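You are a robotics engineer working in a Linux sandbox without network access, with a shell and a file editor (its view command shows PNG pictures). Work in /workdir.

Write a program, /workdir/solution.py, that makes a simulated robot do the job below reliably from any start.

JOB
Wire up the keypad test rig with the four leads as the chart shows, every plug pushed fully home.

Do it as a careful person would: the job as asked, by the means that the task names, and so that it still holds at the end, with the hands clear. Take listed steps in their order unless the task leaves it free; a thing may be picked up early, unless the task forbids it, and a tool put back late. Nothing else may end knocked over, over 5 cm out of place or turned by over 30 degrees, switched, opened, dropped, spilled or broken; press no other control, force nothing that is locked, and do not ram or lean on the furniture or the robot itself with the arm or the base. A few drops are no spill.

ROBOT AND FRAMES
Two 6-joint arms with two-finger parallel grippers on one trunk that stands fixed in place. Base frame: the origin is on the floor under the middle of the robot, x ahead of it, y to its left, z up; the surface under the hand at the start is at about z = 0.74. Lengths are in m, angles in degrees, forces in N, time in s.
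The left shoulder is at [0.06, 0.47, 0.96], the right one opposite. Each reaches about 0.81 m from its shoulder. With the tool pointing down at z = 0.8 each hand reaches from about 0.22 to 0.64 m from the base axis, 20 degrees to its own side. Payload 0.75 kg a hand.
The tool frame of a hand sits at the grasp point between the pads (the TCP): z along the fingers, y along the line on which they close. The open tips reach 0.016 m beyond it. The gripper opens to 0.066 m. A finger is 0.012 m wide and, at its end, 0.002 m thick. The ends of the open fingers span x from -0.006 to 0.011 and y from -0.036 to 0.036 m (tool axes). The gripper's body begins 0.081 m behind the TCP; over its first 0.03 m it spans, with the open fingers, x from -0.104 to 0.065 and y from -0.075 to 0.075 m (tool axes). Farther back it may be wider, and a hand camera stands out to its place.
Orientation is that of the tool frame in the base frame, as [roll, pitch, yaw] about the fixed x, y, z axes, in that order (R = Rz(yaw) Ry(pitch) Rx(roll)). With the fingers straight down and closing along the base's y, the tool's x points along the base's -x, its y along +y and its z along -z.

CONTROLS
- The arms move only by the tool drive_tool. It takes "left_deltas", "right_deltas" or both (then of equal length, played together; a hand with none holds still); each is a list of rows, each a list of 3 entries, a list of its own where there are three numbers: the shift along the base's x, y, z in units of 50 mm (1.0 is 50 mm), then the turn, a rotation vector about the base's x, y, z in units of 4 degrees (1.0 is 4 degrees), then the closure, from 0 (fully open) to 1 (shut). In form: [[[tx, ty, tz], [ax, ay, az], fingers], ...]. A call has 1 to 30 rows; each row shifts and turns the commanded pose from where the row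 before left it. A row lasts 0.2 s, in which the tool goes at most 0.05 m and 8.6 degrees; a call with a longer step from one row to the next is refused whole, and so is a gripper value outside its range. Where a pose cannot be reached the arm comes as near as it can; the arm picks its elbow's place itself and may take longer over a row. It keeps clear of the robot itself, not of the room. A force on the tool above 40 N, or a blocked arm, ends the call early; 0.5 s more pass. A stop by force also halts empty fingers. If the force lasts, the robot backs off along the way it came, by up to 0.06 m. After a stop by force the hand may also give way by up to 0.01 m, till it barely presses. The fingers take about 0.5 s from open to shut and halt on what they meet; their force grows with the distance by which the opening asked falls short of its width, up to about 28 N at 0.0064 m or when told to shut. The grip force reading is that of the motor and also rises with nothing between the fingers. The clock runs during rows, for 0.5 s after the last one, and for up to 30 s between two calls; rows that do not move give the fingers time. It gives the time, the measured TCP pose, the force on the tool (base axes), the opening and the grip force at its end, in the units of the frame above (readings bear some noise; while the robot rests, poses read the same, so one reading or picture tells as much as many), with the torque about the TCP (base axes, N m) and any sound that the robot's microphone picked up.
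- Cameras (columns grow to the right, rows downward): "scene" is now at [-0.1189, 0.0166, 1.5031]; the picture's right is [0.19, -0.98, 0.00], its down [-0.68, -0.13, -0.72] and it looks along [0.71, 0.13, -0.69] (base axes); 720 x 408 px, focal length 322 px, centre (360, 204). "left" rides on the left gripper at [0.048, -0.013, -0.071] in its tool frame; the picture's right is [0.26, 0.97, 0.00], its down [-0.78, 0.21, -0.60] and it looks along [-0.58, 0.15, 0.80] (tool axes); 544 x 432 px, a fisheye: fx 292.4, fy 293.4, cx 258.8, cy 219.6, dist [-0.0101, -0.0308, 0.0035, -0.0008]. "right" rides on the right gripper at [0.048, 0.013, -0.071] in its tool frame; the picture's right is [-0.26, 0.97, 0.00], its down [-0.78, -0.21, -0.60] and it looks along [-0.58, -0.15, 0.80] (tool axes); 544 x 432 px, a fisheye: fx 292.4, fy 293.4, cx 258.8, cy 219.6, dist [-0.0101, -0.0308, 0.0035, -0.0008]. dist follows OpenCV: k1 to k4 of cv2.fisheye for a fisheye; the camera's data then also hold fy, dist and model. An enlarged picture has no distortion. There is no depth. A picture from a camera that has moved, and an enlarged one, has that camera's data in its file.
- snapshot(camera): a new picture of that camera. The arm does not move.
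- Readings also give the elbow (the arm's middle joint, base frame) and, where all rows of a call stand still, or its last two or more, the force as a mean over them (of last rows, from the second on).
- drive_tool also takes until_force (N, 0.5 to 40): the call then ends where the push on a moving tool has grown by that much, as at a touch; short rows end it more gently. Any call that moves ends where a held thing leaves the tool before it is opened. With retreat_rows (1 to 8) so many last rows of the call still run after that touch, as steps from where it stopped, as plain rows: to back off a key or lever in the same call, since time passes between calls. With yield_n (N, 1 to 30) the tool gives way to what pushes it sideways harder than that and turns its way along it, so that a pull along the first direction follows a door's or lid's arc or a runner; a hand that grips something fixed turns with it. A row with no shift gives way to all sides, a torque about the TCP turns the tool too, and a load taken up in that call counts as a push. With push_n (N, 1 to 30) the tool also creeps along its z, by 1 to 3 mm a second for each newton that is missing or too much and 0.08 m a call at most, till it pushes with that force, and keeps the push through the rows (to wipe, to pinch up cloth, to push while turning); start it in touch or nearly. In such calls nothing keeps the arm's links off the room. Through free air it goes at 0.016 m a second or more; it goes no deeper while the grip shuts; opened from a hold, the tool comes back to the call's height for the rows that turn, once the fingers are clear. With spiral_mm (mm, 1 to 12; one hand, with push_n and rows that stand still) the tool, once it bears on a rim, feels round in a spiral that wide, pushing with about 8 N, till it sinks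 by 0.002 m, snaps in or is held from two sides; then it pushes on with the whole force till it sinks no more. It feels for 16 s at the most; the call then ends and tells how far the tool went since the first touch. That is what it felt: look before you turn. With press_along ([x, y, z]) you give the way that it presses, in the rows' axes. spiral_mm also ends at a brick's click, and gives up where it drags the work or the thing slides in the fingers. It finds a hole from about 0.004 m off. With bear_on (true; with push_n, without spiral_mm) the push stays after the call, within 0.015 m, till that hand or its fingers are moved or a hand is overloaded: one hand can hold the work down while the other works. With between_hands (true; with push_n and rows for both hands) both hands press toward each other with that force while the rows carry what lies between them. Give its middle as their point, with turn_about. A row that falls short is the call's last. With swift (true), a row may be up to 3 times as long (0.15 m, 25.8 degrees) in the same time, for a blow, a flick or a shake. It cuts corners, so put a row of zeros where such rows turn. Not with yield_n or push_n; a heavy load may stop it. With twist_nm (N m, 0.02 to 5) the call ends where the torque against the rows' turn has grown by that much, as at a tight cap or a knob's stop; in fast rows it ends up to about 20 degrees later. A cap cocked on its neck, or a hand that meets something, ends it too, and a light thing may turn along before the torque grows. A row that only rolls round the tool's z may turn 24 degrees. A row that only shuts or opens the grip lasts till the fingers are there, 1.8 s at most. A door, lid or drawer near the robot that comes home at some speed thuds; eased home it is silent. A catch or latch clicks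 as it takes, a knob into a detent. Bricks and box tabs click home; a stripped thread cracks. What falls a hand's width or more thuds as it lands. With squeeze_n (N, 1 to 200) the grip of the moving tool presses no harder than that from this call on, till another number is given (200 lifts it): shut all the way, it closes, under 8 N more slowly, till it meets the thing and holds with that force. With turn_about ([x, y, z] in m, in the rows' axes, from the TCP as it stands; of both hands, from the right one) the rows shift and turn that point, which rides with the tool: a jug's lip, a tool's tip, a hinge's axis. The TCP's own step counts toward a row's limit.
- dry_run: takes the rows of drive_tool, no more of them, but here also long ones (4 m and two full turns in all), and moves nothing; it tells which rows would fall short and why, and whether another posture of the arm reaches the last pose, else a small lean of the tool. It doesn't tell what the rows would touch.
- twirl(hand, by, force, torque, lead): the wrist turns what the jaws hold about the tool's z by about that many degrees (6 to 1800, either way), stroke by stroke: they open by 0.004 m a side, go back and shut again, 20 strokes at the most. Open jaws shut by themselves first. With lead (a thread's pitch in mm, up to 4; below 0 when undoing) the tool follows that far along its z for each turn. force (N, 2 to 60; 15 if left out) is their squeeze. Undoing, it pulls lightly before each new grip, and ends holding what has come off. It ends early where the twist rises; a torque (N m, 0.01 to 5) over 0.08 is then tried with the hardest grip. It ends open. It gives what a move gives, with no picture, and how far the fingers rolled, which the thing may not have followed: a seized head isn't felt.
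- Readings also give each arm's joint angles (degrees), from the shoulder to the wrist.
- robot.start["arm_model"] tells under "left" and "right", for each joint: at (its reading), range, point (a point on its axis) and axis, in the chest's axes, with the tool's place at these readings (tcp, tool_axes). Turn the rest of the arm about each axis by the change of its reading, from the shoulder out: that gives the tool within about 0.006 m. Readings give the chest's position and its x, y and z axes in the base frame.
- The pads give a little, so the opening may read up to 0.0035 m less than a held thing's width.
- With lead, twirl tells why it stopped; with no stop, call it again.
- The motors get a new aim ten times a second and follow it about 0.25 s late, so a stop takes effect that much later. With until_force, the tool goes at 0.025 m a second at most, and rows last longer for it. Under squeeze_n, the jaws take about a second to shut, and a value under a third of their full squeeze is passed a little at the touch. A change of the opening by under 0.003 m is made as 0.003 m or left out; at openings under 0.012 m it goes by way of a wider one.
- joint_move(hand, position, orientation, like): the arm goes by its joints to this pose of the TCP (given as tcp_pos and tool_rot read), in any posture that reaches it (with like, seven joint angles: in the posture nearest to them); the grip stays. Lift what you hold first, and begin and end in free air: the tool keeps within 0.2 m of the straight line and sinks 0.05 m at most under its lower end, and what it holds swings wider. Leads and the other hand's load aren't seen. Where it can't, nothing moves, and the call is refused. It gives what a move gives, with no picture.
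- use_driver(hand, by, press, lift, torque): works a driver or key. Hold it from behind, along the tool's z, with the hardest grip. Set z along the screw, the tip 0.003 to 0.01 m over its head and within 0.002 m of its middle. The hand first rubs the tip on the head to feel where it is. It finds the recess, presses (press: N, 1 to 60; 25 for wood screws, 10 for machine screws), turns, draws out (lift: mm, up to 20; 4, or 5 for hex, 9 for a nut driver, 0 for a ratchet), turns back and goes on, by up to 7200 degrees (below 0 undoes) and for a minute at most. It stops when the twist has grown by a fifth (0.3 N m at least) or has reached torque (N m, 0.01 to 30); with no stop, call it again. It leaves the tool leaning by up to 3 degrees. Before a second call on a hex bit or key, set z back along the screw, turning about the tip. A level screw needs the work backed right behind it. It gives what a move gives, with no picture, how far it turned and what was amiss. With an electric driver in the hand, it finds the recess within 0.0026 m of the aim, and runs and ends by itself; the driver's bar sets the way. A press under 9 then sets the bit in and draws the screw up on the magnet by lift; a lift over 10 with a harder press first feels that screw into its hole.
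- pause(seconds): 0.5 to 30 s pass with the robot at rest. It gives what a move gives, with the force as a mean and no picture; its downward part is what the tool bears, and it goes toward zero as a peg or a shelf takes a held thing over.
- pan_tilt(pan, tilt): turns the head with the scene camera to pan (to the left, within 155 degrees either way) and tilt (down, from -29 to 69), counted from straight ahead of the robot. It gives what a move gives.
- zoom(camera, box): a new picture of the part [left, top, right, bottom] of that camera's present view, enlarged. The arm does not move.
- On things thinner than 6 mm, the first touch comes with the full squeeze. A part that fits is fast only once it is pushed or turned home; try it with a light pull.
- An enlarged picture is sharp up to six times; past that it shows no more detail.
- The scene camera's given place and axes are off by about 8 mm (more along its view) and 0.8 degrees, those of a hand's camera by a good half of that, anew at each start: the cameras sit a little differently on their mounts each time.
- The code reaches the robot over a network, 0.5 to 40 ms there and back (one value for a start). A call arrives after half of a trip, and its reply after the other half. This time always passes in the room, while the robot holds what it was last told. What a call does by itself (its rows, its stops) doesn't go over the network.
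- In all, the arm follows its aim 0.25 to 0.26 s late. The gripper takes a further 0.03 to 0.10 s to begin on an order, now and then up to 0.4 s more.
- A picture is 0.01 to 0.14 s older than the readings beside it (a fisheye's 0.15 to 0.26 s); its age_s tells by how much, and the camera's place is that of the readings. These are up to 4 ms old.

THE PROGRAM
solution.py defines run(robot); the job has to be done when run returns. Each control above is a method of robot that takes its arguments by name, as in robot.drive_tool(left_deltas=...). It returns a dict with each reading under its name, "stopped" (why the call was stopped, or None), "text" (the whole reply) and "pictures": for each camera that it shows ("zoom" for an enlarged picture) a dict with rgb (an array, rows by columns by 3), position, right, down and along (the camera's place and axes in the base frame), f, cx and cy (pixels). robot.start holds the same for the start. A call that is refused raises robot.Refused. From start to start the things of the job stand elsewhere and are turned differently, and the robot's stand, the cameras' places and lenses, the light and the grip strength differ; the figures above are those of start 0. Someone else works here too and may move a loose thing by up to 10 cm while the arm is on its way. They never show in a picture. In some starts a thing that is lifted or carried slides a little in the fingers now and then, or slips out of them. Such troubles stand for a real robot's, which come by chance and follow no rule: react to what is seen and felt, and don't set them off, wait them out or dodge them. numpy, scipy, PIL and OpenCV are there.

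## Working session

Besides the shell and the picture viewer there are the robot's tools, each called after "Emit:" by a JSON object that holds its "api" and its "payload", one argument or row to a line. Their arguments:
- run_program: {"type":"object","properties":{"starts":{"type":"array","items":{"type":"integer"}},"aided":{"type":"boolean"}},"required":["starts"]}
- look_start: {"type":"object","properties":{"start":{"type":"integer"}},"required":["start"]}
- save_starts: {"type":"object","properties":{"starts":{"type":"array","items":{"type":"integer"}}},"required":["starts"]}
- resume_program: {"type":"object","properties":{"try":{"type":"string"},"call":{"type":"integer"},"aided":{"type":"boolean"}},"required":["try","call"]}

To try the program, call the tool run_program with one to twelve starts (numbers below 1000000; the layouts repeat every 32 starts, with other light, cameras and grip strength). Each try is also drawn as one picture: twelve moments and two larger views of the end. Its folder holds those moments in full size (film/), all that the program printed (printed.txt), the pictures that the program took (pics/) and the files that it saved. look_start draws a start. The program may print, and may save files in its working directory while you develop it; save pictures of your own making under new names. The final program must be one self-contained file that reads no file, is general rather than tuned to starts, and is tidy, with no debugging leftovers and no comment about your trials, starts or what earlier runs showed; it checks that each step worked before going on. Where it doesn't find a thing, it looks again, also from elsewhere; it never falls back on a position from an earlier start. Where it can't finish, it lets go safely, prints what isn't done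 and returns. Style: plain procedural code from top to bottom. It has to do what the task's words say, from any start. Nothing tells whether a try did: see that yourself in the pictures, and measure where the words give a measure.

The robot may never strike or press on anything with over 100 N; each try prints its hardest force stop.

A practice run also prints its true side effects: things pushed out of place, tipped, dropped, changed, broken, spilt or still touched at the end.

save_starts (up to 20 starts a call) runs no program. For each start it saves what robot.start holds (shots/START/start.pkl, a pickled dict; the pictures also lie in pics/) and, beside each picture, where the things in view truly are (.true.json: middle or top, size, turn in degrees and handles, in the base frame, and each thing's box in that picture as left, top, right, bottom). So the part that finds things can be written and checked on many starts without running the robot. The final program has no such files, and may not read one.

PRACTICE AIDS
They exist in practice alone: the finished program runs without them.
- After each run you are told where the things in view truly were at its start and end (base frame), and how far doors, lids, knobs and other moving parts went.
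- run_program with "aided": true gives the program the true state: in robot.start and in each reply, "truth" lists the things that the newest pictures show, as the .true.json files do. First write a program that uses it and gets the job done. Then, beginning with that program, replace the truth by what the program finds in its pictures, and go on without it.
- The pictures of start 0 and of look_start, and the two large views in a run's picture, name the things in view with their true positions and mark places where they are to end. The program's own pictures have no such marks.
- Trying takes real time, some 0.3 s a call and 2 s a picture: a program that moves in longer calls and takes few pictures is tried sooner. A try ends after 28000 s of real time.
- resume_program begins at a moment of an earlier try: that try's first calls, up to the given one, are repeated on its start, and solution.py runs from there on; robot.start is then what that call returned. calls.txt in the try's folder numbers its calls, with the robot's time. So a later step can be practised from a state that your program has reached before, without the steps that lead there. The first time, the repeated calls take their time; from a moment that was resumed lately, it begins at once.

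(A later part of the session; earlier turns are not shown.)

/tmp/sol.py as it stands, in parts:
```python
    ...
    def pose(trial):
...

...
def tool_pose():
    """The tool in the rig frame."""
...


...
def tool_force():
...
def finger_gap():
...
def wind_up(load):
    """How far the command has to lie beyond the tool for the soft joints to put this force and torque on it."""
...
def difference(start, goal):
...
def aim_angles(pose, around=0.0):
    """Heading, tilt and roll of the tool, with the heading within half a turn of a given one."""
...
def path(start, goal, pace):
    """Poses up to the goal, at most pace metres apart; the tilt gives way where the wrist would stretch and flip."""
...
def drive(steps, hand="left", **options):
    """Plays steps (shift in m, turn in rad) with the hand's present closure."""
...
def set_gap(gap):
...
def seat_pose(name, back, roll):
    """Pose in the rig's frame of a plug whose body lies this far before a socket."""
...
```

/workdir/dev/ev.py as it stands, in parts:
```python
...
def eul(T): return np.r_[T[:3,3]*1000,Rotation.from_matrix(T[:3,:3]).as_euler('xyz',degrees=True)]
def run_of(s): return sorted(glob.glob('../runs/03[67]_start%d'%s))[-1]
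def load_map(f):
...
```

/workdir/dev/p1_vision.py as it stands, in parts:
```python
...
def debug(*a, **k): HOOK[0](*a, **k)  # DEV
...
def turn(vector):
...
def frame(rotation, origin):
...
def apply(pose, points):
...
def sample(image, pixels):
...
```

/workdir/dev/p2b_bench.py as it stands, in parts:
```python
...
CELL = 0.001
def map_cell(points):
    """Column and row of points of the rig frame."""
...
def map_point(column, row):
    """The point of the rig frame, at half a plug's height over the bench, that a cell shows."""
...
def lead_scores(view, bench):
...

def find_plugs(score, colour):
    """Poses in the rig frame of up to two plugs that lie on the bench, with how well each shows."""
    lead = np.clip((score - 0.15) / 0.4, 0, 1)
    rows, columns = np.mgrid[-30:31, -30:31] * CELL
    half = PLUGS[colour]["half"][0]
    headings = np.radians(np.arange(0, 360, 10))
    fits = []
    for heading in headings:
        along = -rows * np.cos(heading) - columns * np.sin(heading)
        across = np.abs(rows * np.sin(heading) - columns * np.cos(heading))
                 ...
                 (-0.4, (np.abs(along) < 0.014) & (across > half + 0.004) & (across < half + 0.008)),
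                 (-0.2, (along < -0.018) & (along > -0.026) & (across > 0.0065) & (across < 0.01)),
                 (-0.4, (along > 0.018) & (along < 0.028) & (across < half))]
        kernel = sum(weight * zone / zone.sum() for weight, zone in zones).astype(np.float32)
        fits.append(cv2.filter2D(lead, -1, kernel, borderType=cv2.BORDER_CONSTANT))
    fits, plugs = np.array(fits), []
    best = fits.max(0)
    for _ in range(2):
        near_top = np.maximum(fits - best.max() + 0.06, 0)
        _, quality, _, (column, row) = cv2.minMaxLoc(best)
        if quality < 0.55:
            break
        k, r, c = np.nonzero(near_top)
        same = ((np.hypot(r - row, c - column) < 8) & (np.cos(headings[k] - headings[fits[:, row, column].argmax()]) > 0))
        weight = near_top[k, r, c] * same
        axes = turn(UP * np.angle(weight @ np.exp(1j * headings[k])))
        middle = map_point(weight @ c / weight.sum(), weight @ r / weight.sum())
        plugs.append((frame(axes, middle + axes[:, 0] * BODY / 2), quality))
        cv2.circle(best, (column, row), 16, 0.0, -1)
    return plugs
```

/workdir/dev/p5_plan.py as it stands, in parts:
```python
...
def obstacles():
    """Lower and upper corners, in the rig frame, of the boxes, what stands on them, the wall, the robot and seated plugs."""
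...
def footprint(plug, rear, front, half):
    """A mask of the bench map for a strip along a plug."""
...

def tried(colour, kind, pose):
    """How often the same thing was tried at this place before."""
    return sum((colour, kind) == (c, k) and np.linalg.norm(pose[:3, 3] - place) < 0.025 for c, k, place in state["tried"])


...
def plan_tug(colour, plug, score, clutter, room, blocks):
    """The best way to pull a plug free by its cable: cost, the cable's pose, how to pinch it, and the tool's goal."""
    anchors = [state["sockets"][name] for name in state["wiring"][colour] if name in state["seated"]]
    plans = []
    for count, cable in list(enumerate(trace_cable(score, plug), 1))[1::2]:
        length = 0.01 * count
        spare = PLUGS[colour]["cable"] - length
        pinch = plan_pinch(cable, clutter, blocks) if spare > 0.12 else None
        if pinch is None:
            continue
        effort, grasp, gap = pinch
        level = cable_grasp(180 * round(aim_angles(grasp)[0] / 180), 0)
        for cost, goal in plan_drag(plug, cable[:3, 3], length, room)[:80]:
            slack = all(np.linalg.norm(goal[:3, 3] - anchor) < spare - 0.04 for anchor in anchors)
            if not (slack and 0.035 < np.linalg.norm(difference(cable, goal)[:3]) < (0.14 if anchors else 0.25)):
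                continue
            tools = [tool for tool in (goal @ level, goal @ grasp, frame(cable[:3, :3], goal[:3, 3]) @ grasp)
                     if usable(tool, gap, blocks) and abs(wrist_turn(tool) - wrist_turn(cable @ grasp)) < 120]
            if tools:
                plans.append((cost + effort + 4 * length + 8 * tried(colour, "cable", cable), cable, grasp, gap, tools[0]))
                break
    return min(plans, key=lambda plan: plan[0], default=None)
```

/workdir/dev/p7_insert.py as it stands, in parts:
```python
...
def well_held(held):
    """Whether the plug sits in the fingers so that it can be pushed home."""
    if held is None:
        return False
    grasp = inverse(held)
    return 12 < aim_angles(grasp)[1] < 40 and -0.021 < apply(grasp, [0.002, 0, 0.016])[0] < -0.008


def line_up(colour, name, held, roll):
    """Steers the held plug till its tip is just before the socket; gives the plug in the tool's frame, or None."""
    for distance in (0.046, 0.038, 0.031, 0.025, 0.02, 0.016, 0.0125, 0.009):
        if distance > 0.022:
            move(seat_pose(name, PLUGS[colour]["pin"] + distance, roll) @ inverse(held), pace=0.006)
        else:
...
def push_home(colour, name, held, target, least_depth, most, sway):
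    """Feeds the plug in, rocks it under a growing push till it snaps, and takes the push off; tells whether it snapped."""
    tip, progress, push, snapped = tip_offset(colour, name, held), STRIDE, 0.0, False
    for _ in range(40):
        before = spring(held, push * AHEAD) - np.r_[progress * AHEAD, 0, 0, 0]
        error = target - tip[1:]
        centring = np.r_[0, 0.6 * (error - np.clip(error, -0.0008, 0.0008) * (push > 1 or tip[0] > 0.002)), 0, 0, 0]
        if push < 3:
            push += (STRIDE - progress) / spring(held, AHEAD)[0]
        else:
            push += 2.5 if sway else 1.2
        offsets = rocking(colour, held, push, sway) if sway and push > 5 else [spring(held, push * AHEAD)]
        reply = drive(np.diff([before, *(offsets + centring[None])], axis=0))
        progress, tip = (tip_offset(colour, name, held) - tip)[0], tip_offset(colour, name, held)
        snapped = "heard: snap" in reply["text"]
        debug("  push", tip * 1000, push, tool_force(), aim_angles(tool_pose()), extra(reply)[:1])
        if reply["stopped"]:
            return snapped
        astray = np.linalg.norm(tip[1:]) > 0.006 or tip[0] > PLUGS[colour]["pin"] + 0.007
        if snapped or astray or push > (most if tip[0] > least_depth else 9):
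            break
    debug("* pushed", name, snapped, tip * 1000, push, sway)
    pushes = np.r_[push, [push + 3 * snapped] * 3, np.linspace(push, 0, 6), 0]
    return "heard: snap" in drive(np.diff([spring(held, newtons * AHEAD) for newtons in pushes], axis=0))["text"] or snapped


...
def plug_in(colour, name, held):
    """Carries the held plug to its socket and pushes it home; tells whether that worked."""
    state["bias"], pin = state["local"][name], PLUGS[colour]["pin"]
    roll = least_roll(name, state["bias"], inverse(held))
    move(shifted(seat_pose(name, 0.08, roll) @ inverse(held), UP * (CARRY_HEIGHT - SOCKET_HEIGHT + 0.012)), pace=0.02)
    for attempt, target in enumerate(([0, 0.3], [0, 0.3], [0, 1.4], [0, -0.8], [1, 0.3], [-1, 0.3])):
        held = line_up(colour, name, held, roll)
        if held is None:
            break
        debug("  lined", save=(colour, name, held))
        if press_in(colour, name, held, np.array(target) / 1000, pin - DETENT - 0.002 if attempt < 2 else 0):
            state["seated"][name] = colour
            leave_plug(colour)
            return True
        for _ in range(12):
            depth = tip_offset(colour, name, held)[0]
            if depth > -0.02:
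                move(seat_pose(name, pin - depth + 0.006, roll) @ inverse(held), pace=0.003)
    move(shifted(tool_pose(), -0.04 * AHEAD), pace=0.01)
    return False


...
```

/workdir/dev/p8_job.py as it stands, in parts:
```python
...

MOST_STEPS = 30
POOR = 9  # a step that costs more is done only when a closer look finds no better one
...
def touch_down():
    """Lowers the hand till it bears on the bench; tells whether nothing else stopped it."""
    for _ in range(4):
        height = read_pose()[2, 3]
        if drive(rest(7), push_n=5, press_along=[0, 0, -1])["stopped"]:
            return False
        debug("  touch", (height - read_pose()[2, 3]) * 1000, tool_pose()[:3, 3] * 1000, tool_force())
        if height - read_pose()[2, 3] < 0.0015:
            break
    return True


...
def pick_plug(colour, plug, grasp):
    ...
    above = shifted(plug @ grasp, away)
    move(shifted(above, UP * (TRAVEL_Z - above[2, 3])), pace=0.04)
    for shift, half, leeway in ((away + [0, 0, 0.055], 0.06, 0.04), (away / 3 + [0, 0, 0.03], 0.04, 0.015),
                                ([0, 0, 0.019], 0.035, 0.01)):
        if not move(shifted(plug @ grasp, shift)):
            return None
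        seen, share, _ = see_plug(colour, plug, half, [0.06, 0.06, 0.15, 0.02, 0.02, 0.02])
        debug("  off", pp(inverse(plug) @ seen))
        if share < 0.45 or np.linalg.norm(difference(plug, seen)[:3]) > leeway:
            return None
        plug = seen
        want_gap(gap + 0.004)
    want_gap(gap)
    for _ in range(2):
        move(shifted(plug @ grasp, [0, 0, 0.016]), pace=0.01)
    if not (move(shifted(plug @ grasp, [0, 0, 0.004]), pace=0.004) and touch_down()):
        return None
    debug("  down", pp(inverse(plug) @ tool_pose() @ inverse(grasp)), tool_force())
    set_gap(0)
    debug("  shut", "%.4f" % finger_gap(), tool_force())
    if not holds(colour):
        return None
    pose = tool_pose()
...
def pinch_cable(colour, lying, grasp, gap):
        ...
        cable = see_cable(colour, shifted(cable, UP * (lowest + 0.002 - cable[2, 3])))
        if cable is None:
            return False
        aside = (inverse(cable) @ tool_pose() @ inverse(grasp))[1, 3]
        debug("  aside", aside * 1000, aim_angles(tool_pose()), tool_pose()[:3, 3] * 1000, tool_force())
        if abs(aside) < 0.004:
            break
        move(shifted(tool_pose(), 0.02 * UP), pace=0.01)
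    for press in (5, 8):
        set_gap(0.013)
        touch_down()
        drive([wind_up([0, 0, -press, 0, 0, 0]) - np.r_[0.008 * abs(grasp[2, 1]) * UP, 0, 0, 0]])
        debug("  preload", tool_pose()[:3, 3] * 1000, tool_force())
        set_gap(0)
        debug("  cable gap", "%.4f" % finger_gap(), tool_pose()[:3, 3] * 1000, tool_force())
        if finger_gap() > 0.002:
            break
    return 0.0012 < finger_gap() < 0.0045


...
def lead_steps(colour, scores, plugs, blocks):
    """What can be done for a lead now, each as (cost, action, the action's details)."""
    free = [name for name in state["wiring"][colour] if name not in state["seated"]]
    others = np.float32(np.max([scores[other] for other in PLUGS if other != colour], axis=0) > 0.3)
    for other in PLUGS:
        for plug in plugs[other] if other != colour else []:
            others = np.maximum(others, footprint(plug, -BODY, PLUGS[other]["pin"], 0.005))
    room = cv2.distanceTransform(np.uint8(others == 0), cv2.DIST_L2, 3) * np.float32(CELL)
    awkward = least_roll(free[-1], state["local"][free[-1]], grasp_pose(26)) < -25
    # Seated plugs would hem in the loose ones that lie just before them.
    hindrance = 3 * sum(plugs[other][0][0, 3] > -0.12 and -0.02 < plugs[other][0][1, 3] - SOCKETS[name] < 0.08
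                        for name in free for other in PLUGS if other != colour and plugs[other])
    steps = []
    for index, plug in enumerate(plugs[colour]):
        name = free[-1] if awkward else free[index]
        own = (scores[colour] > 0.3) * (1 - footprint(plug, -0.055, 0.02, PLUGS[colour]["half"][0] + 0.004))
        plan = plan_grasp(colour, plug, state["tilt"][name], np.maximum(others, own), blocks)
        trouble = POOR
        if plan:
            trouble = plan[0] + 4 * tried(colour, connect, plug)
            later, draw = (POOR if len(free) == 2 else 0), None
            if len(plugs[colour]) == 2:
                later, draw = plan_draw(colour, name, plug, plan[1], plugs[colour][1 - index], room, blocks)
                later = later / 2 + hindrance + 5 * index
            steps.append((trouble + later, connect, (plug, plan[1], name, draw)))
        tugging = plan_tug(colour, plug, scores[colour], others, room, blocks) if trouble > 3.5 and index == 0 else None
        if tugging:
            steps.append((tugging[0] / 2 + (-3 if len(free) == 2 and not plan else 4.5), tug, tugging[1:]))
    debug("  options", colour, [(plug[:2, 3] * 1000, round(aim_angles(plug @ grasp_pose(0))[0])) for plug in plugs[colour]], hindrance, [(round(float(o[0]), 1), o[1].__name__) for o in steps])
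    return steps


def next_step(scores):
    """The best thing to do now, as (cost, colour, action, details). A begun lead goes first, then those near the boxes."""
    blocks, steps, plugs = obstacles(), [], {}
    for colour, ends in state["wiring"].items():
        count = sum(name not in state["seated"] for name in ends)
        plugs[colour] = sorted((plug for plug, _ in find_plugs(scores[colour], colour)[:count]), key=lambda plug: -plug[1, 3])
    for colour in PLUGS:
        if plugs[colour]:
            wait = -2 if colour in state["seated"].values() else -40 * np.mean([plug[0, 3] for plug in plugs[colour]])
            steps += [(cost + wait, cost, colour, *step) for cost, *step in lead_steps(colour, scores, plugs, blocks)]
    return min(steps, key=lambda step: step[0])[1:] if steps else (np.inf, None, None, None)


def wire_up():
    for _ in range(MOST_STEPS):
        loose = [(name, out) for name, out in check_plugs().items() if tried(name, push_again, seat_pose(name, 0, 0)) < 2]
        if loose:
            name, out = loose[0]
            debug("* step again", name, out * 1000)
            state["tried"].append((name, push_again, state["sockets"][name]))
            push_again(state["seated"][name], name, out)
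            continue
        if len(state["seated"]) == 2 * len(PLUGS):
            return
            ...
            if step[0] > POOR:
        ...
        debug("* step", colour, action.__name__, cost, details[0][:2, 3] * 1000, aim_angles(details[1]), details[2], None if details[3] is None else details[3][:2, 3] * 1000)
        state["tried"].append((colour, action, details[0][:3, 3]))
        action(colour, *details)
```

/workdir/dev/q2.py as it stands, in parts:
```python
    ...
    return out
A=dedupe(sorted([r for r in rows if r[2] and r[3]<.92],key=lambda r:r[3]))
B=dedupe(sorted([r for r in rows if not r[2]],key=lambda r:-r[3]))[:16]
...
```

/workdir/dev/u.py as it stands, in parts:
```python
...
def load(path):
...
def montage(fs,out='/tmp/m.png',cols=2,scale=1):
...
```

```bash
cd /workdir/dev; mkdir -p old5; cp p*.py old5/; python - <<'E'
import re
def sub(f,a,b):
    s=open(f).read(); assert s.count(a)==1,(f,a,s.count(a)); open(f,'w').write(s.replace(a,b))
sub('p2b_bench.py','"""Poses in the rig frame of up to two plugs that lie on the bench, with how well each shows."""','"""Poses in the rig frame of what looks like plugs on the bench, with how well each shows."""')
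sub('p2b_bench.py','    for _ in range(2):\n        near_top','    for _ in range(4):\n        near_top')
sub('p2b_bench.py','''        cv2.circle(best, (column, row), 16, 0.0, -1)
''','''        front, rear = np.round(map_cell(middle + np.outer([0.008, -0.026], axes[:, 0]))).astype(int).tolist()
        cv2.line(best, front, rear, 0.0, 20)
''')
sub('p2b_bench.py','''        near_top = np.maximum(fits - best.max() + 0.06, 0)
''','''        near_top = np.maximum(fits - best.max() + 0.06, 0) * (best > 0)
''')
sub('p5_plan.py','''def tried(colour, kind, pose):
    """How often the same thing was tried at this place before."""
    return sum((colour, kind) == (c, k) and np.linalg.norm(pose[:3, 3] - place) < 0.025 for c, k, place in state["tried"])
''','''def note(colour, kind, pose):
    state["tried"].append((colour, kind, pose[:3, 3]))


def tried(colour, kind, pose=None):
    """How often this was noted for a lead since one of its plugs last went home: at a place, or anywhere."""
    return sum(pose is None or np.linalg.norm(pose[:3, 3] - place) < 0.025
               for lead, noted, place in state["tried"] if (lead, noted) == (colour, kind))
''')
sub('p5_plan.py','8 * tried(colour, "cable", cable)','8 * tried(colour, "tug", cable)')
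sub('p7_insert.py','else 9):','else 13):')
sub('p7_insert.py','''            state["seated"][name] = colour
''','''            state["seated"][name] = colour
            state["tried"] = [entry for entry in state["tried"] if entry[0] not in (colour, name)]
''')
sub('p8_job.py','MOST_STEPS = 30','MOST_STEPS = 45')
sub('p8_job.py','''        if share < 0.45 or np.linalg.norm(difference(plug, seen)[:3]) > leeway:
            return None
''','''        if share < 0.45 or np.linalg.norm(difference(plug, seen)[:3]) > leeway:
            note(colour, "unseen", plug)
            return None
''')
sub('p8_job.py','''    for press in (5, 8):
        set_gap(0.013)
        touch_down()
        drive([wind_up([0, 0, -press, 0, 0, 0]) - np.r_[0.008 * abs(grasp[2, 1]) * UP, 0, 0, 0]])
        debug("  preload", tool_pose()[:3, 3] * 1000, tool_force())
        set_gap(0)
        debug("  cable gap", "%.4f" % finger_gap(), tool_pose()[:3, 3] * 1000, tool_force())
        if finger_gap() > 0.002:
            break
    return 0.0012 < finger_gap() < 0.0045
''','''    else:
        return False
    set_gap(0.013)
    touch_down()
    drive([wind_up([0, 0, -5, 0, 0, 0]) - np.r_[0.008 * abs(grasp[2, 1]) * UP, 0, 0, 0]])
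    debug("  preload", tool_pose()[:3, 3] * 1000, tool_force())
    set_gap(0)
    debug("  cable gap", "%.4f" % finger_gap(), tool_pose()[:3, 3] * 1000, tool_force())
    return 0.0012 < finger_gap() < 0.0047
''')
sub('p8_job.py','4 * tried(colour, connect, plug)','4 * tried(colour, "connect", plug)')
sub('p8_job.py','''        tugging = plan_tug(colour, plug, scores[colour], others, room, blocks) if trouble > 3.5 and index == 0 else None
        if tugging:
            steps.append((tugging[0] / 2 + (-3 if len(free) == 2 and not plan else 4.5), tug, tugging[1:]))
''','''        tugging = plan_tug(colour, plug, scores[colour], clutter, room, blocks) if trouble > 3.5 else None
        if tugging:
            urgent = len(free) == 2 and index == 0 and not plan
            steps.append((tugging[0] / 2 + (-3 if urgent else 4.5) + 5 * index + 2 * tried(colour, "tug"), tug, tugging[1:]))
''')
sub('p8_job.py','''    room = cv2.distanceTransform(''','''    clutter = np.max([others] + [footprint(plug, -BODY, PLUGS[colour]["pin"], 0.005) for plug in plugs[colour]], axis=0)
    room = cv2.distanceTransform(''')
sub('p8_job.py','''    blocks, steps, plugs = obstacles(), [], {}
    for colour, ends in state["wiring"].items():
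        count = sum(name not in state["seated"] for name in ends)
        plugs[colour] = sorted((plug for plug, _ in find_plugs(scores[colour], colour)[:count]), key=lambda plug: -plug[1, 3])
    for colour in PLUGS:
        if plugs[colour]:
            wait = -2 if colour in state["seated"].values() else -40 * np.mean([plug[0, 3] for plug in plugs[colour]])
            steps += [(cost + wait, cost, colour, *step) for cost, *step in lead_steps(colour, scores, plugs, blocks)]
''','''    blocks, steps, plugs, doubts = obstacles(), [], {}, {}
    for colour, ends in state["wiring"].items():
        count = sum(name not in state["seated"] for name in ends)
        found = [(30 * max(0.85 - quality, 0) + 3 * tried(colour, "unseen", plug) - quality / 100, plug)
                 for plug, quality in (find_plugs(scores[colour], colour) if count else [])]
        found = sorted(found, key=lambda entry: entry[0])[:count]
        plugs[colour] = sorted((plug for _, plug in found), key=lambda plug: -plug[1, 3])
        doubts[colour] = max((doubt for doubt, _ in found), default=0)
    for colour in PLUGS:
        if plugs[colour]:
            wait = -2 if colour in state["seated"].values() else -40 * np.mean([plug[0, 3] for plug in plugs[colour]])
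            wait += tried(colour, "connect") + doubts[colour]
            steps += [(cost + wait, cost + doubts[colour], colour, *step)
                      for cost, *step in lead_steps(colour, scores, plugs, blocks)]
''')
sub('p8_job.py','if tried(name, push_again, seat_pose(name, 0, 0)) < 2]','if tried(name, "push") < 2]')
sub('p8_job.py','''            state["tried"].append((name, push_again, state["sockets"][name]))
''','''            note(name, "push", seat_pose(name, out, 0))
''')
sub('p8_job.py','''        state["tried"].append((colour, action, details[0][:3, 3]))
''','''        note(colour, action.__name__, details[0])
''')
E
python names.py; cat > t2.py <<'E'
from ev import *
import time
J.HOOK[0]=lambda *a,**k:print(*a)
for f in sys.argv[1:]:
    r,n=f.split('/');r='../runs/'+r.replace('_','_start')
    state.update(pickle.load(open(r+'/s%s.pkl'%n,'rb'))[0]);state['tried']=[];print('==',f)
    t=time.time();cost,colour,action,d=next_step(lead_scores(load_map(r+'/m%s.png'%n),state['bench']['scene']))
    print('  ->',colour,action.__name__,'%.1f'%cost,d[0][:2,3]*1000,aim_angles(d[1]),d[2],None if d[3] is None else d[3][:2,3]*1000,'%.1fs'%(time.time()-t))
E
python t2.py 043_6/094 043_15/053 043_6/158 043_7/081 044_4/015
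```

```text
== 043_6/094
  options red [(array([-163.3,  45.9]), 130), (array([-111.3, -26.0]), -59)] 0 [(6.2, 'connect')]
  options blue [(array([-247.8, 275.5]), 88), (array([-232.7, -293.5]), -79)] 0 [(0.5, 'connect'), (10.8, 'tug')]
  -> blue connect 0.5 [-247.8 275.5] [  0.0  20.0   0.0] A [-99.5 379.1] 1.6s
== 043_15/053
  options red [(array([-102.6, 141.7]), 77)] 0 [(8.2, 'connect')]
  options green [(array([-75.3, 260.8]), 119)] 0 [(3.4, 'connect')]
  options yellow [(array([-154.8, 376.7]), 90), (array([-125.1, -124.0]), -84)] 6 [(6.5, 'connect'), (11.5, 'connect')]
  -> red connect 8.2 [-102.6 141.7] [  0.0  26.0   0.0] LAMP None 2.3s
== 043_6/158
  options red [(array([-141.5,  45.9]), -20), (array([-72.1, -10.5]), -40)] 0 [(12.6, 'connect'), (4.7, 'tug'), (6.0, 'connect')]
  -> red tug 9.4 [-197.2  60.3] [  0.0  22.0   0.0] 0.022 [-220.4 -21.3] 0.8s
== 043_7/081
  options red [(array([-74.5,  42.1]), -2), (array([-130.4,  -7.1]), 1)] 0 [(11.5, 'connect'), (4.7, 'tug'), (6.5, 'connect')]
  options blue [(array([-192.4, 443.4]), 87), (array([-199.2, -128.7]), -91)] 3 [(4.3, 'connect'), (9.0, 'connect')]
  -> blue connect 4.3 [-192.4 443.4] [  0.0  20.0   0.0] A [-193.3 424.5] 1.5s
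== 044_4/015
  options red [(array([-108.8, -50.5]), -24)] 0 [(11.0, 'connect'), (5.6, 'tug')]
  options green [(array([-162.4, 255.3]), 86), (array([-187.9, -247.8]), -92)] 0 [(0.1, 'connect'), (6.0, 'connect')]
  options yellow [(array([-124.9, 174.8]), 88), (array([-149.7, -326.2]), -90)] 0 [(2.5, 'connect'), (10.3, 'tug')]
  options blue [(array([-125.1, 306.1]), 99), (array([-44.4, -255.7]), -73)] 0 [(2.8, 'connect'), (10.6, 'tug')]
  -> red tug 5.6 [-199.9 -47.0] [  0.0  22.0   0.0] 0.022 [-161.1 -100.8] 2.9s
```

```bash
cd /workdir/dev; cat > t3.py <<'E'
from ev import *
from u import montage
ims=[]
for f in sys.argv[1:]:
    r,n,c=f.split('/');r='../runs/'+r.replace('_','_start')
    state.update(pickle.load(open(r+'/s%s.pkl'%n,'rb'))[0]);v=load_map(r+'/m%s.png'%n)
    sc=lead_scores(v,state['bench']['scene']);P=find_plugs(sc[c],c)
    im=cv2.resize(v,None,fx=2.5,fy=2.5,interpolation=cv2.INTER_CUBIC)
    for p,q in P:
        a,b=(map_cell(apply(p,[[-.028,0,0],[0.01,0,0]]))*2.5+.75).astype(int).tolist()
        cv2.arrowedLine(im,a,b,(255,255,255),1,tipLength=.15);cv2.putText(im,'%.2f'%q,b,0,.5,(0,0,0),1)
    u,w=map_cell(P[0][0][:3,3])*2.5
    ims.append(cv2.getRectSubPix(im,(480,480),(float(u),float(w)+60)))
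montage(ims,cols=2)
E
python t3.py 043_6/094/red 043_6/158/red 043_7/081/red 043_15/053/green
```

```text
(no output)
```

View /tmp/m.png

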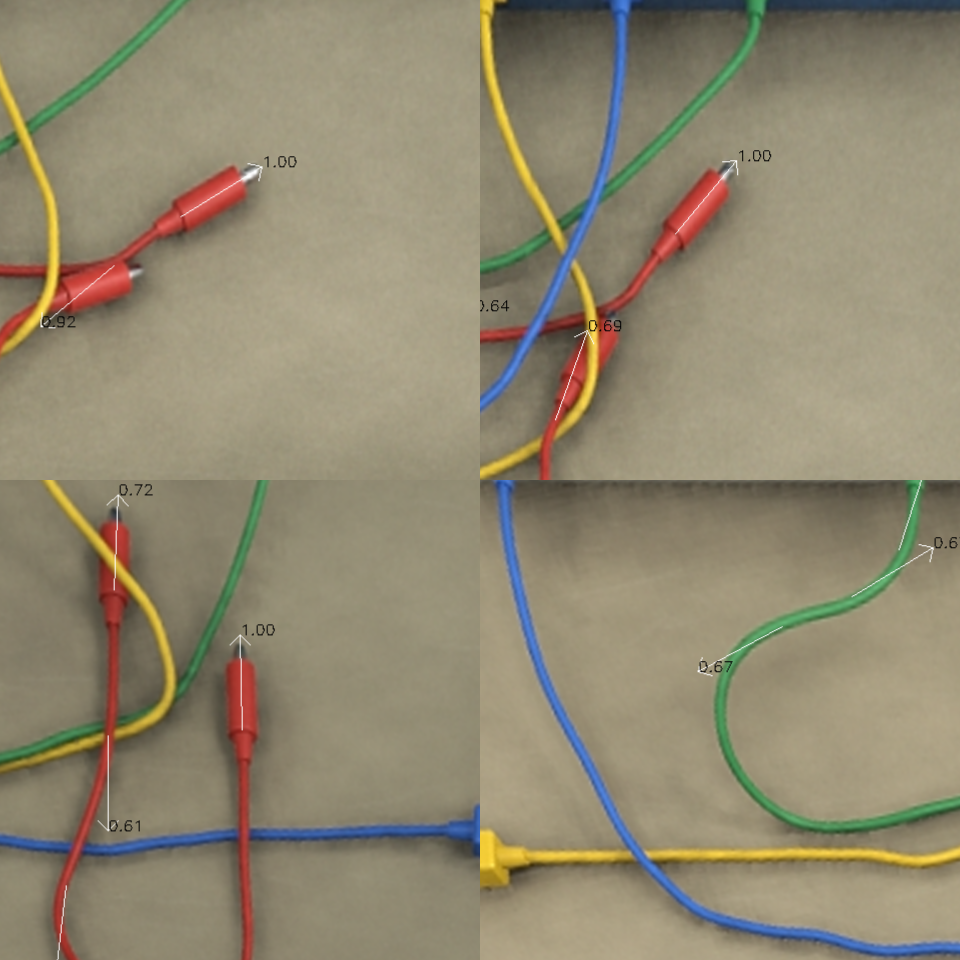

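```bash
cd /workdir/dev; python - <<'E'
s=open('p2b_bench.py').read()
i=s.index('def find_plugs')
s=s[:i]+'''def plug_kernel(colour, heading):
    """Weights that give about 1 on a plug with this heading, and about a half on a piece of cable."""
    rows, columns = np.mgrid[-30:31, -30:31] * CELL
    along = -rows * np.cos(heading) - columns * np.sin(heading)
    across = np.abs(rows * np.sin(heading) - columns * np.cos(heading))
    half = PLUGS[colour]["half"][0]
    zones = [(0.55, (np.abs(along) < 0.012) & (across < half - 0.0005) & (across > 0.003)),
             (0.2, (np.abs(along) < 0.012) & (across <= 0.003)),
             (0.25, (along < -0.016) & (along > -0.03) & (across < 0.002)),
             (-0.4, (np.abs(along) < 0.014) & (across > half + 0.004) & (across < half + 0.008)),
             (-0.2, (along < -0.018) & (along > -0.026) & (across > 0.0065) & (across < 0.01)),
             (-0.4, (along > 0.018) & (along < 0.028) & (across < half))]
    return sum(weight * zone / zone.sum() for weight, zone in zones).astype(np.float32)


def find_plugs(scores, colour):
    """Poses in the rig frame of what looks like plugs on the bench, with how well each shows."""
    lead = np.clip((scores[colour] - 0.2) / 0.35, 0, 1)
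    crossing = cv2.dilate(np.max([scores[other] for other in PLUGS if other != colour], axis=0), np.ones((3, 3))) > 0.3
    lead[crossing] = cv2.morphologyEx(lead, cv2.MORPH_CLOSE, cv2.getStructuringElement(cv2.MORPH_ELLIPSE, (13, 13)))[crossing]
    headings = np.radians(np.arange(0, 360, 10))
    fits = np.array([cv2.filter2D(lead, -1, plug_kernel(colour, h), borderType=cv2.BORDER_CONSTANT) for h in headings])
    best, plugs = fits.max(0), []
    for _ in range(4):
        _, quality, _, (column, row) = cv2.minMaxLoc(best)
        if quality < 0.55:
            break
        k, r, c = np.nonzero((fits > quality - 0.06) & (best > 0))
        same = (np.hypot(r - row, c - column) < 8) & (np.cos(headings[k] - headings[fits[:, row, column].argmax()]) > 0)
        weight = (fits[k, r, c] - quality + 0.06) * same
        axes = turn(UP * np.angle(weight @ np.exp(1j * headings[k])))
        middle = map_point(weight @ c / weight.sum(), weight @ r / weight.sum())
        plugs.append((frame(axes, middle + axes[:, 0] * BODY / 2), quality))
        front, rear = np.round(map_cell(middle + np.outer([0.008, -0.026], axes[:, 0]))).astype(int).tolist()
        cv2.line(best, front, rear, 0.0, 20)
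    return plugs
'''
open('p2b_bench.py','w').write(s)
s=open('p8_job.py').read();s=s.replace('find_plugs(scores[colour], colour)','find_plugs(scores, colour)');open('p8_job.py','w').write(s)
s=open('t3.py').read();s=s.replace('find_plugs(sc[c],c)','find_plugs(sc,c)');open('t3.py','w').write(s)
E
cat > q3.py <<'E'
from ev import *
import random
old=pickle.load(open('q.pkl','rb'))
keys=sorted({(r[0],r[1],r[5]) for r in old if r[2] and r[3]<.92 and not r[5]})
random.seed(1);keys+=random.sample(sorted({(r[0],r[1],r[5]) for r in old if not r[5]}),110)+random.sample(sorted({(r[0],r[1],r[5]) for r in old if r[5]}),20)
rows=[]
for f,c,hand in sorted(set(keys)):
    s=pickle.load(open(f.replace('/m','/s').replace('.png','.pkl'),'rb'))[0]
    sc=lead_scores(load_map(f),s['bench']['left' if hand else 'scene'])
    n=sum(e not in s['seated'] for e in s['wiring'][c])
    for i,(p,q) in enumerate(find_plugs(sc,c)): rows.append((f,c,i<n,q,p,hand))
pickle.dump(rows,open('q3.pkl','wb'))
for u in (1,0):
    q=np.array([r[3] for r in rows if r[2]==u]);print(len(q),np.histogram(q,[0,.5,.6,.65,.7,.75,.8,.85,.9,.95,1.1])[0])
E
time python q3.py; sed -i 's/q.pkl/q3.pkl/;s/r\[3\]<.92/r[3]<.88/;s/A\[:48\]/A[:32]/' q2.py; python q2.py
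```

```text
270 [  0   4   1   1   2   5   4  13  14 226]
150 [  0 132  16   2   0   0   0   0   0   0]
19
real	1m38.330s
user	1m34.084s
sys	0m3.951s
```

View /tmp/m.png

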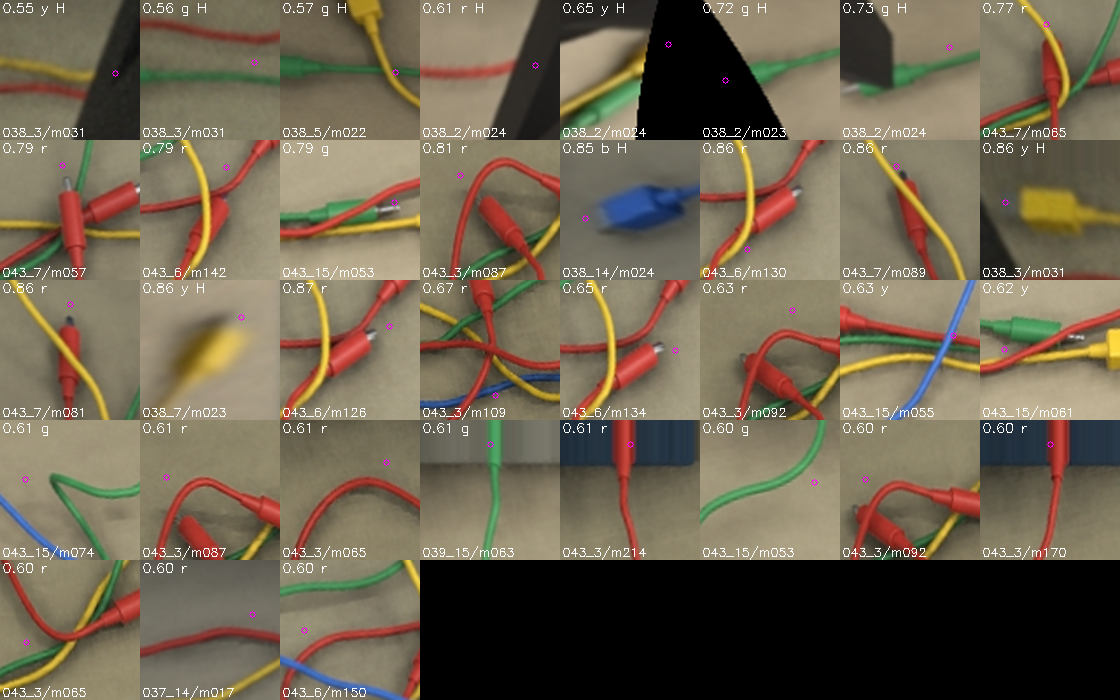

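```bash
cd /workdir/dev; python - <<'E'
def sub(f,a,b):
    s=open(f).read(); assert s.count(a)==1,(f,a,s.count(a)); open(f,'w').write(s.replace(a,b))
sub('p2b_bench.py','        if quality < 0.55:\n','        if quality < (0.68 if plugs else 0.6):\n')
sub('p2b_bench.py','''    best, plugs = fits.max(0), []
''','''    best, plugs = fits.max(0), []
    best[:7] = 0
''')
E
python names.py; python build.py; grep -n "DEV\|debug\|HOOK\|dbg" ../solution.py; python t2.py 043_6/094 043_15/053; cat > /workdir/dev/devsol.py <<'E'
import sys; sys.path.insert(0,'/workdir/dev')
from exp import *
E
```

```text
1417 lines; longest 129
== 043_6/094
  options red [(array([-147.7,  18.5]), -70), (array([-111.8, -26.3]), -60)] 0 [(3.9, 'connect'), (5.1, 'tug'), (5.7, 'connect')]
  options blue [(array([-248.5, 275.3]), 90), (array([-233.2, -293.4]), -80)] 0 [(0.5, 'connect'), (10.8, 'tug')]
  -> red connect 3.9 [-147.7  18.5] [  0.0  26.0   0.0] 5 V [-154.8  37.9] 1.5s
== 043_15/053
  options red [(array([-103.1, 141.8]), 78)] 3 [(9.0, 'connect')]
  options green [(array([-119.6, -61.7]), -80)] 0 [(11.0, 'connect'), (5.9, 'tug')]
  options yellow [(array([-154.7, 376.7]), 90), (array([-124.7, -124.0]), -83)] 3 [(3.5, 'connect'), (8.8, 'connect')]
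  -> green tug 7.6 [-128.9 153.9] [  0.0  22.0   0.0] 0.022 [-100.3 181.3] 1.9s
```

Emit:
{"api": "run_program", "payload": {
  "starts": [8,9]
}}

```text
start 8: the program ran to its end; ended at 791 s after 633 calls; force stops 0; side effects: none; picture: runs/045_start8/film.png
truly, at the start (base frame, m): red lead middle [0.461, 0.152, 0.743]; red plug middle [0.49, 0.332, 0.746], turned -9.0 degrees; red plug middle [0.431, -0.027, 0.746], turned 171.0 degrees; yellow lead middle [0.398, 0.157, 0.743]; yellow plug middle [0.417, 0.394, 0.746], turned -4.0 degrees; yellow plug middle [0.356, -0.077, 0.747], turned 162.0 degrees; green lead middle [0.34, 0.229, 0.746]; green plug middle [0.309, 0.462, 0.746], turned -161.0 degrees; green plug middle [0.335, -0.009, 0.746], turned 1.0 degrees; blue lead middle [0.367, 0.069, 0.742]; blue plug middle [0.31, 0.336, 0.746], turned 12.0 degrees; blue plug middle [0.419, -0.2, 0.746], turned -168.0 degrees
truly, at the end (base frame, m): red lead middle [0.472, 0.055, 0.78]; red plug middle [0.51, -0.052, 0.785], turned -94.0 degrees; red plug middle [0.51, 0.037, 0.784], turned -104.0 degrees; yellow lead middle [0.396, 0.255, 0.758]; yellow plug middle [0.512, 0.339, 0.785], turned -91.0 degrees; yellow plug middle [0.512, 0.193, 0.785], turned -90.0 degrees; green lead middle [0.4, 0.197, 0.765]; green plug middle [0.513, 0.287, 0.785], turned -90.0 degrees; green plug middle [0.513, 0.089, 0.785], turned -91.0 degrees; blue lead middle [0.398, 0.271, 0.76]; blue plug middle [0.512, 0.443, 0.785], turned -90.0 degrees; blue plug middle [0.512, 0.141, 0.785], turned -90.0 degrees; top frame middle [0.46, -0.392, 0.761], turned -90.0 degrees; green membrane middle [0.46, -0.48, 0.757], turned -90.0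 degrees; parts rest middle [0.46, -0.48, 0.748], turned -90.0 degrees; blue dome sheet middle [0.46, -0.568, 0.759], turned -90.0 degrees

start 9: the program ran to its end; ended at 588 s after 454 calls; force stops 0; side effects: none; picture: runs/045_start9/film.png
truly, at the start (base frame, m): red lead middle [0.427, 0.087, 0.743]; red plug middle [0.405, 0.268, 0.746], turned 7.0 degrees; red plug middle [0.449, -0.093, 0.746], turned -173.0 degrees; yellow lead middle [0.335, -0.015, 0.743]; yellow plug middle [0.334, 0.223, 0.746], turned 0.0 degrees; yellow plug middle [0.335, -0.254, 0.746], turned -180.0 degrees; green lead middle [0.378, 0.141, 0.743]; green plug middle [0.349, 0.378, 0.746], turned 7.0 degrees; green plug middle [0.408, -0.096, 0.746], turned -173.0 degrees; blue lead middle [0.284, 0.14, 0.742]; blue plug middle [0.311, 0.412, 0.746], turned -6.0 degrees; blue plug middle [0.255, -0.132, 0.746], turned 174.0 degrees; top frame middle [0.41, -0.442, 0.761], turned -90.0 degrees
truly, at the end (base frame, m): red lead middle [0.368, -0.043, 0.764]; red plug middle [0.461, -0.104, 0.785], turned -91.0 degrees; red plug middle [0.461, -0.012, 0.785], turned -91.0 degrees; yellow lead middle [0.345, 0.235, 0.76]; yellow plug middle [0.462, 0.289, 0.785], turned -90.0 degrees; yellow plug middle [0.462, 0.143, 0.785], turned -90.0 degrees; green lead middle [0.36, 0.154, 0.76]; green plug middle [0.463, 0.237, 0.785], turned -90.0 degrees; green plug middle [0.463, 0.039, 0.785], turned -89.0 degrees; blue lead middle [0.342, 0.241, 0.757]; blue plug middle [0.462, 0.393, 0.785], turned -90.0 degrees; blue plug middle [0.462, 0.091, 0.785], turned -89.0 degrees; top frame middle [0.41, -0.442, 0.761], turned -90.0 degrees; green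 membrane middle [0.41, -0.53, 0.757], turned -90.0 degrees; parts rest middle [0.41, -0.53, 0.748], turned -90.0 degrees; blue dome sheet middle [0.41, -0.618, 0.759], turned -90.0 degrees
```

View /workdir/runs/045_start8/film.png

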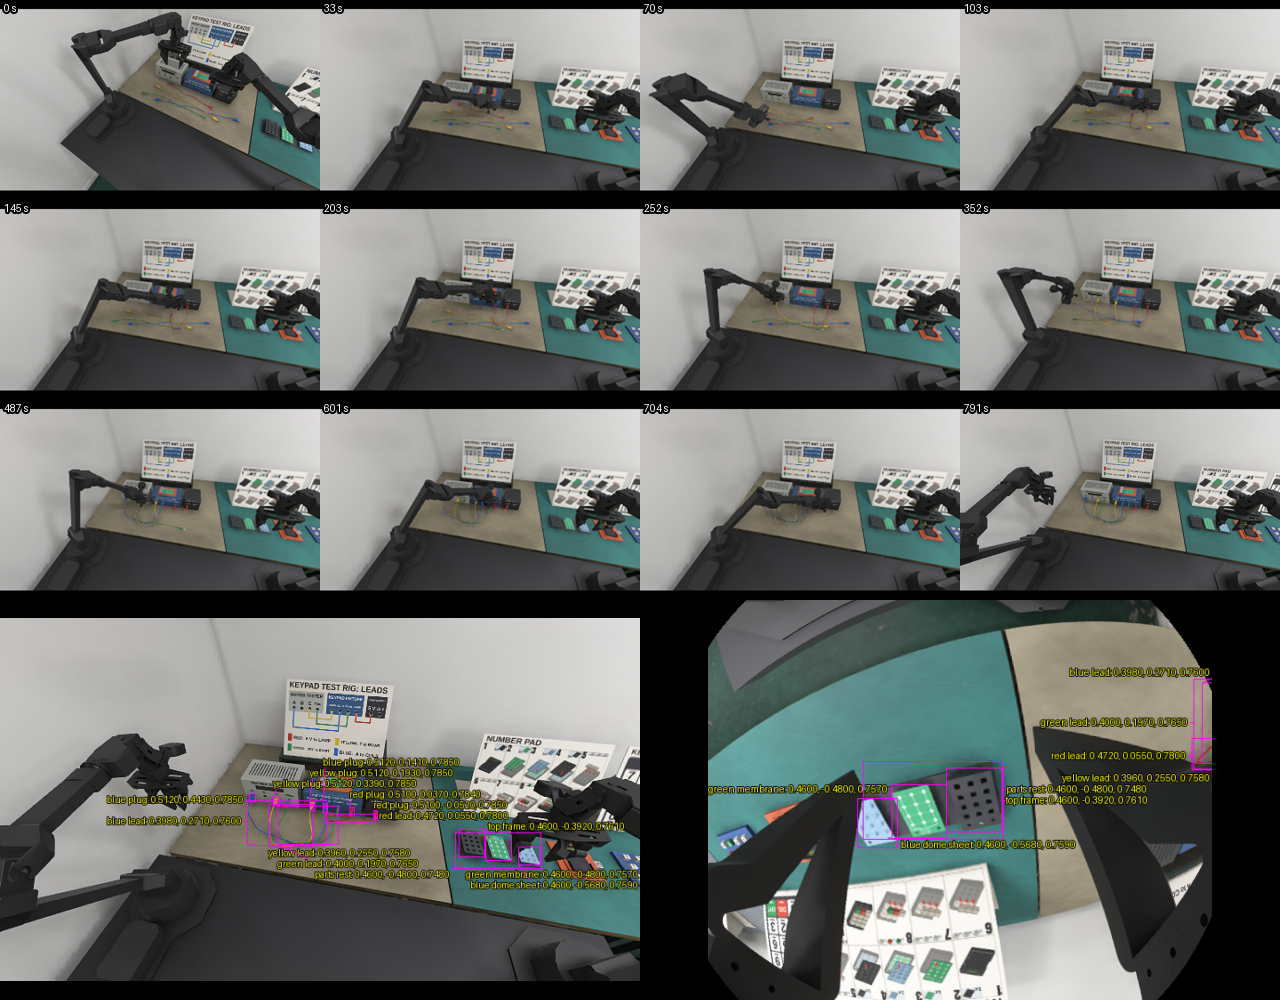

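```bash
cd /workdir/runs/045_start8; ls . film; cat printed.txt; tail -5 calls.txt; ls pics | tail -6
```

```text
.:
calls.txt
film
film.png
pics
printed.txt
solution.py

film:
00_0s.png
01_33s.png
02_70s.png
03_103s.png
04_145s.png
05_203s.png
06_252s.png
07_352s.png
08_487s.png
09_601s.png
10_704s.png
11_791s.png
629 783.4 s drive_tool
630 784.9 s drive_tool
631 787.6 s drive_tool
632 791.4 s drive_tool
633 791.4 s zoom
669_zoom.json
669_zoom.png
671_zoom.json
671_zoom.png
687_zoom.json
687_zoom.png
```

```bash
cd /workdir/dev; python -c "
from u import *
r='../runs/045_start8/pics/'
import glob
fs=sorted(glob.glob(r+'*_zoom.png'))
big=[f for f in fs if Image.open(f).width>600]
print([f[-12:] for f in big],Image.open(fs[-1]).size)
montage([fs[-1],big[4]],cols=1,scale=1.5)
"
```

```text
['008_zoom.png', '009_zoom.png', '010_zoom.png', '011_zoom.png', '012_zoom.png', '053_zoom.png', '054_zoom.png', '162_zoom.png', '163_zoom.png', '164_zoom.png', '219_zoom.png', '220_zoom.png', '221_zoom.png', '268_zoom.png', '269_zoom.png', '270_zoom.png', '316_zoom.png', '317_zoom.png', '318_zoom.png', '365_zoom.png', '366_zoom.png', '367_zoom.png', '413_zoom.png', '414_zoom.png', '415_zoom.png', '461_zoom.png', '462_zoom.png', '463_zoom.png', '554_zoom.png', '555_zoom.png', '556_zoom.png', '603_zoom.png', '633_zoom.png', '662_zoom.png', '687_zoom.png'] (720, 408)
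```

View /tmp/m.png

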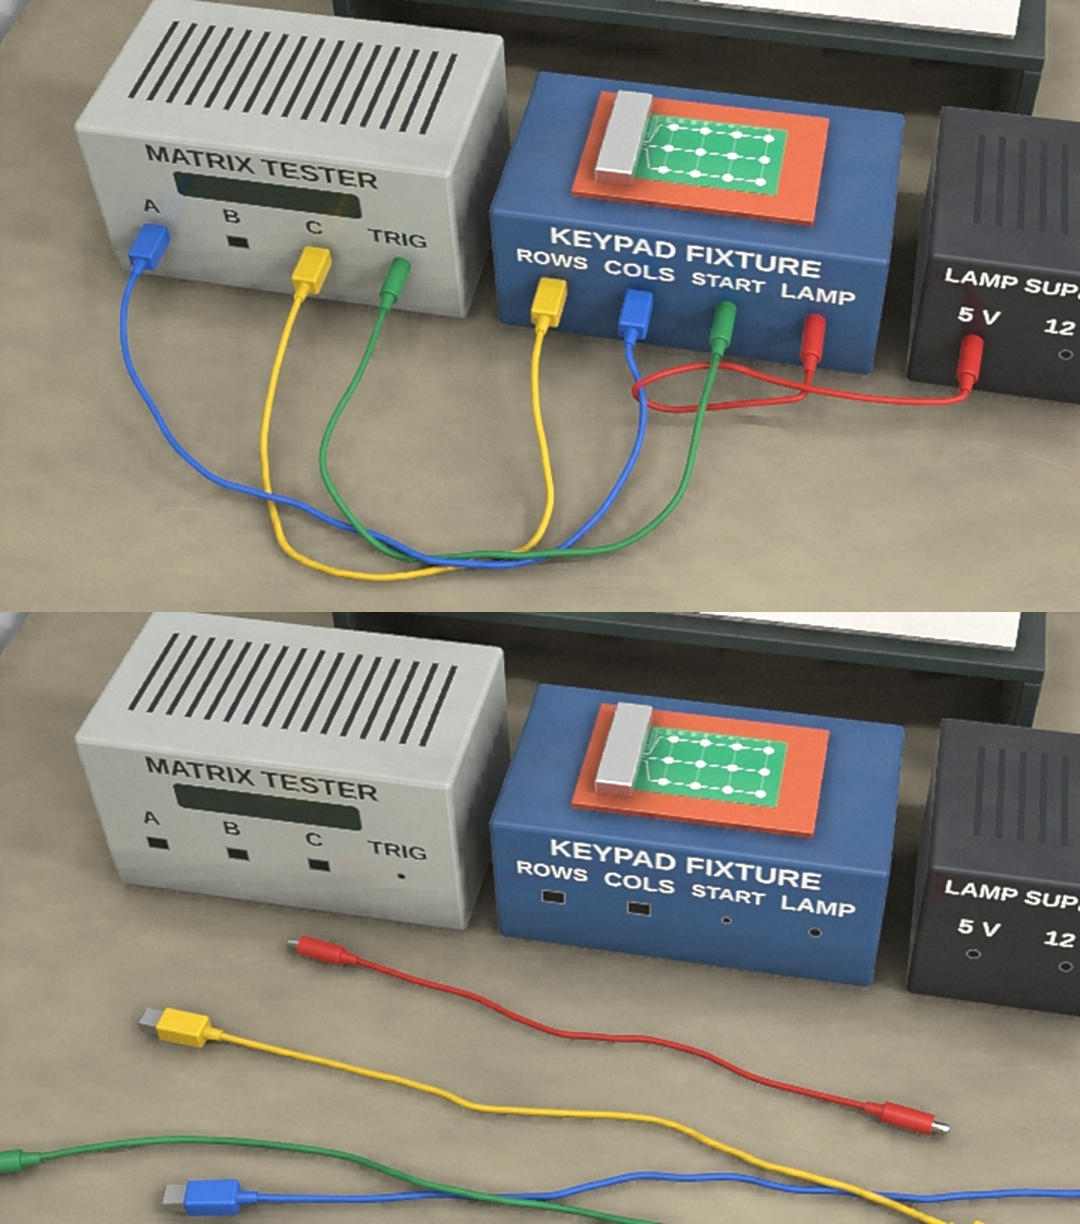

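```bash
cd /workdir/dev; cp devsol.py ../solution.py; cat > s.sh <<'E'
#!/bin/bash
# brief: steps of runs
for f in /workdir/runs/$1*/log.txt; do echo "== $f"; grep -a "\* \|STOP" $f | grep -v "^ *\[" | grep -av "pushed.*True" | sed 's/\* //;s/  */ /g' | cut -c1-${2:-70}; grep -a "outs" $f | tail -1 | sed 's/np.float64//g'; done
E
chmod +x s.sh
```

```text
(no output)
```

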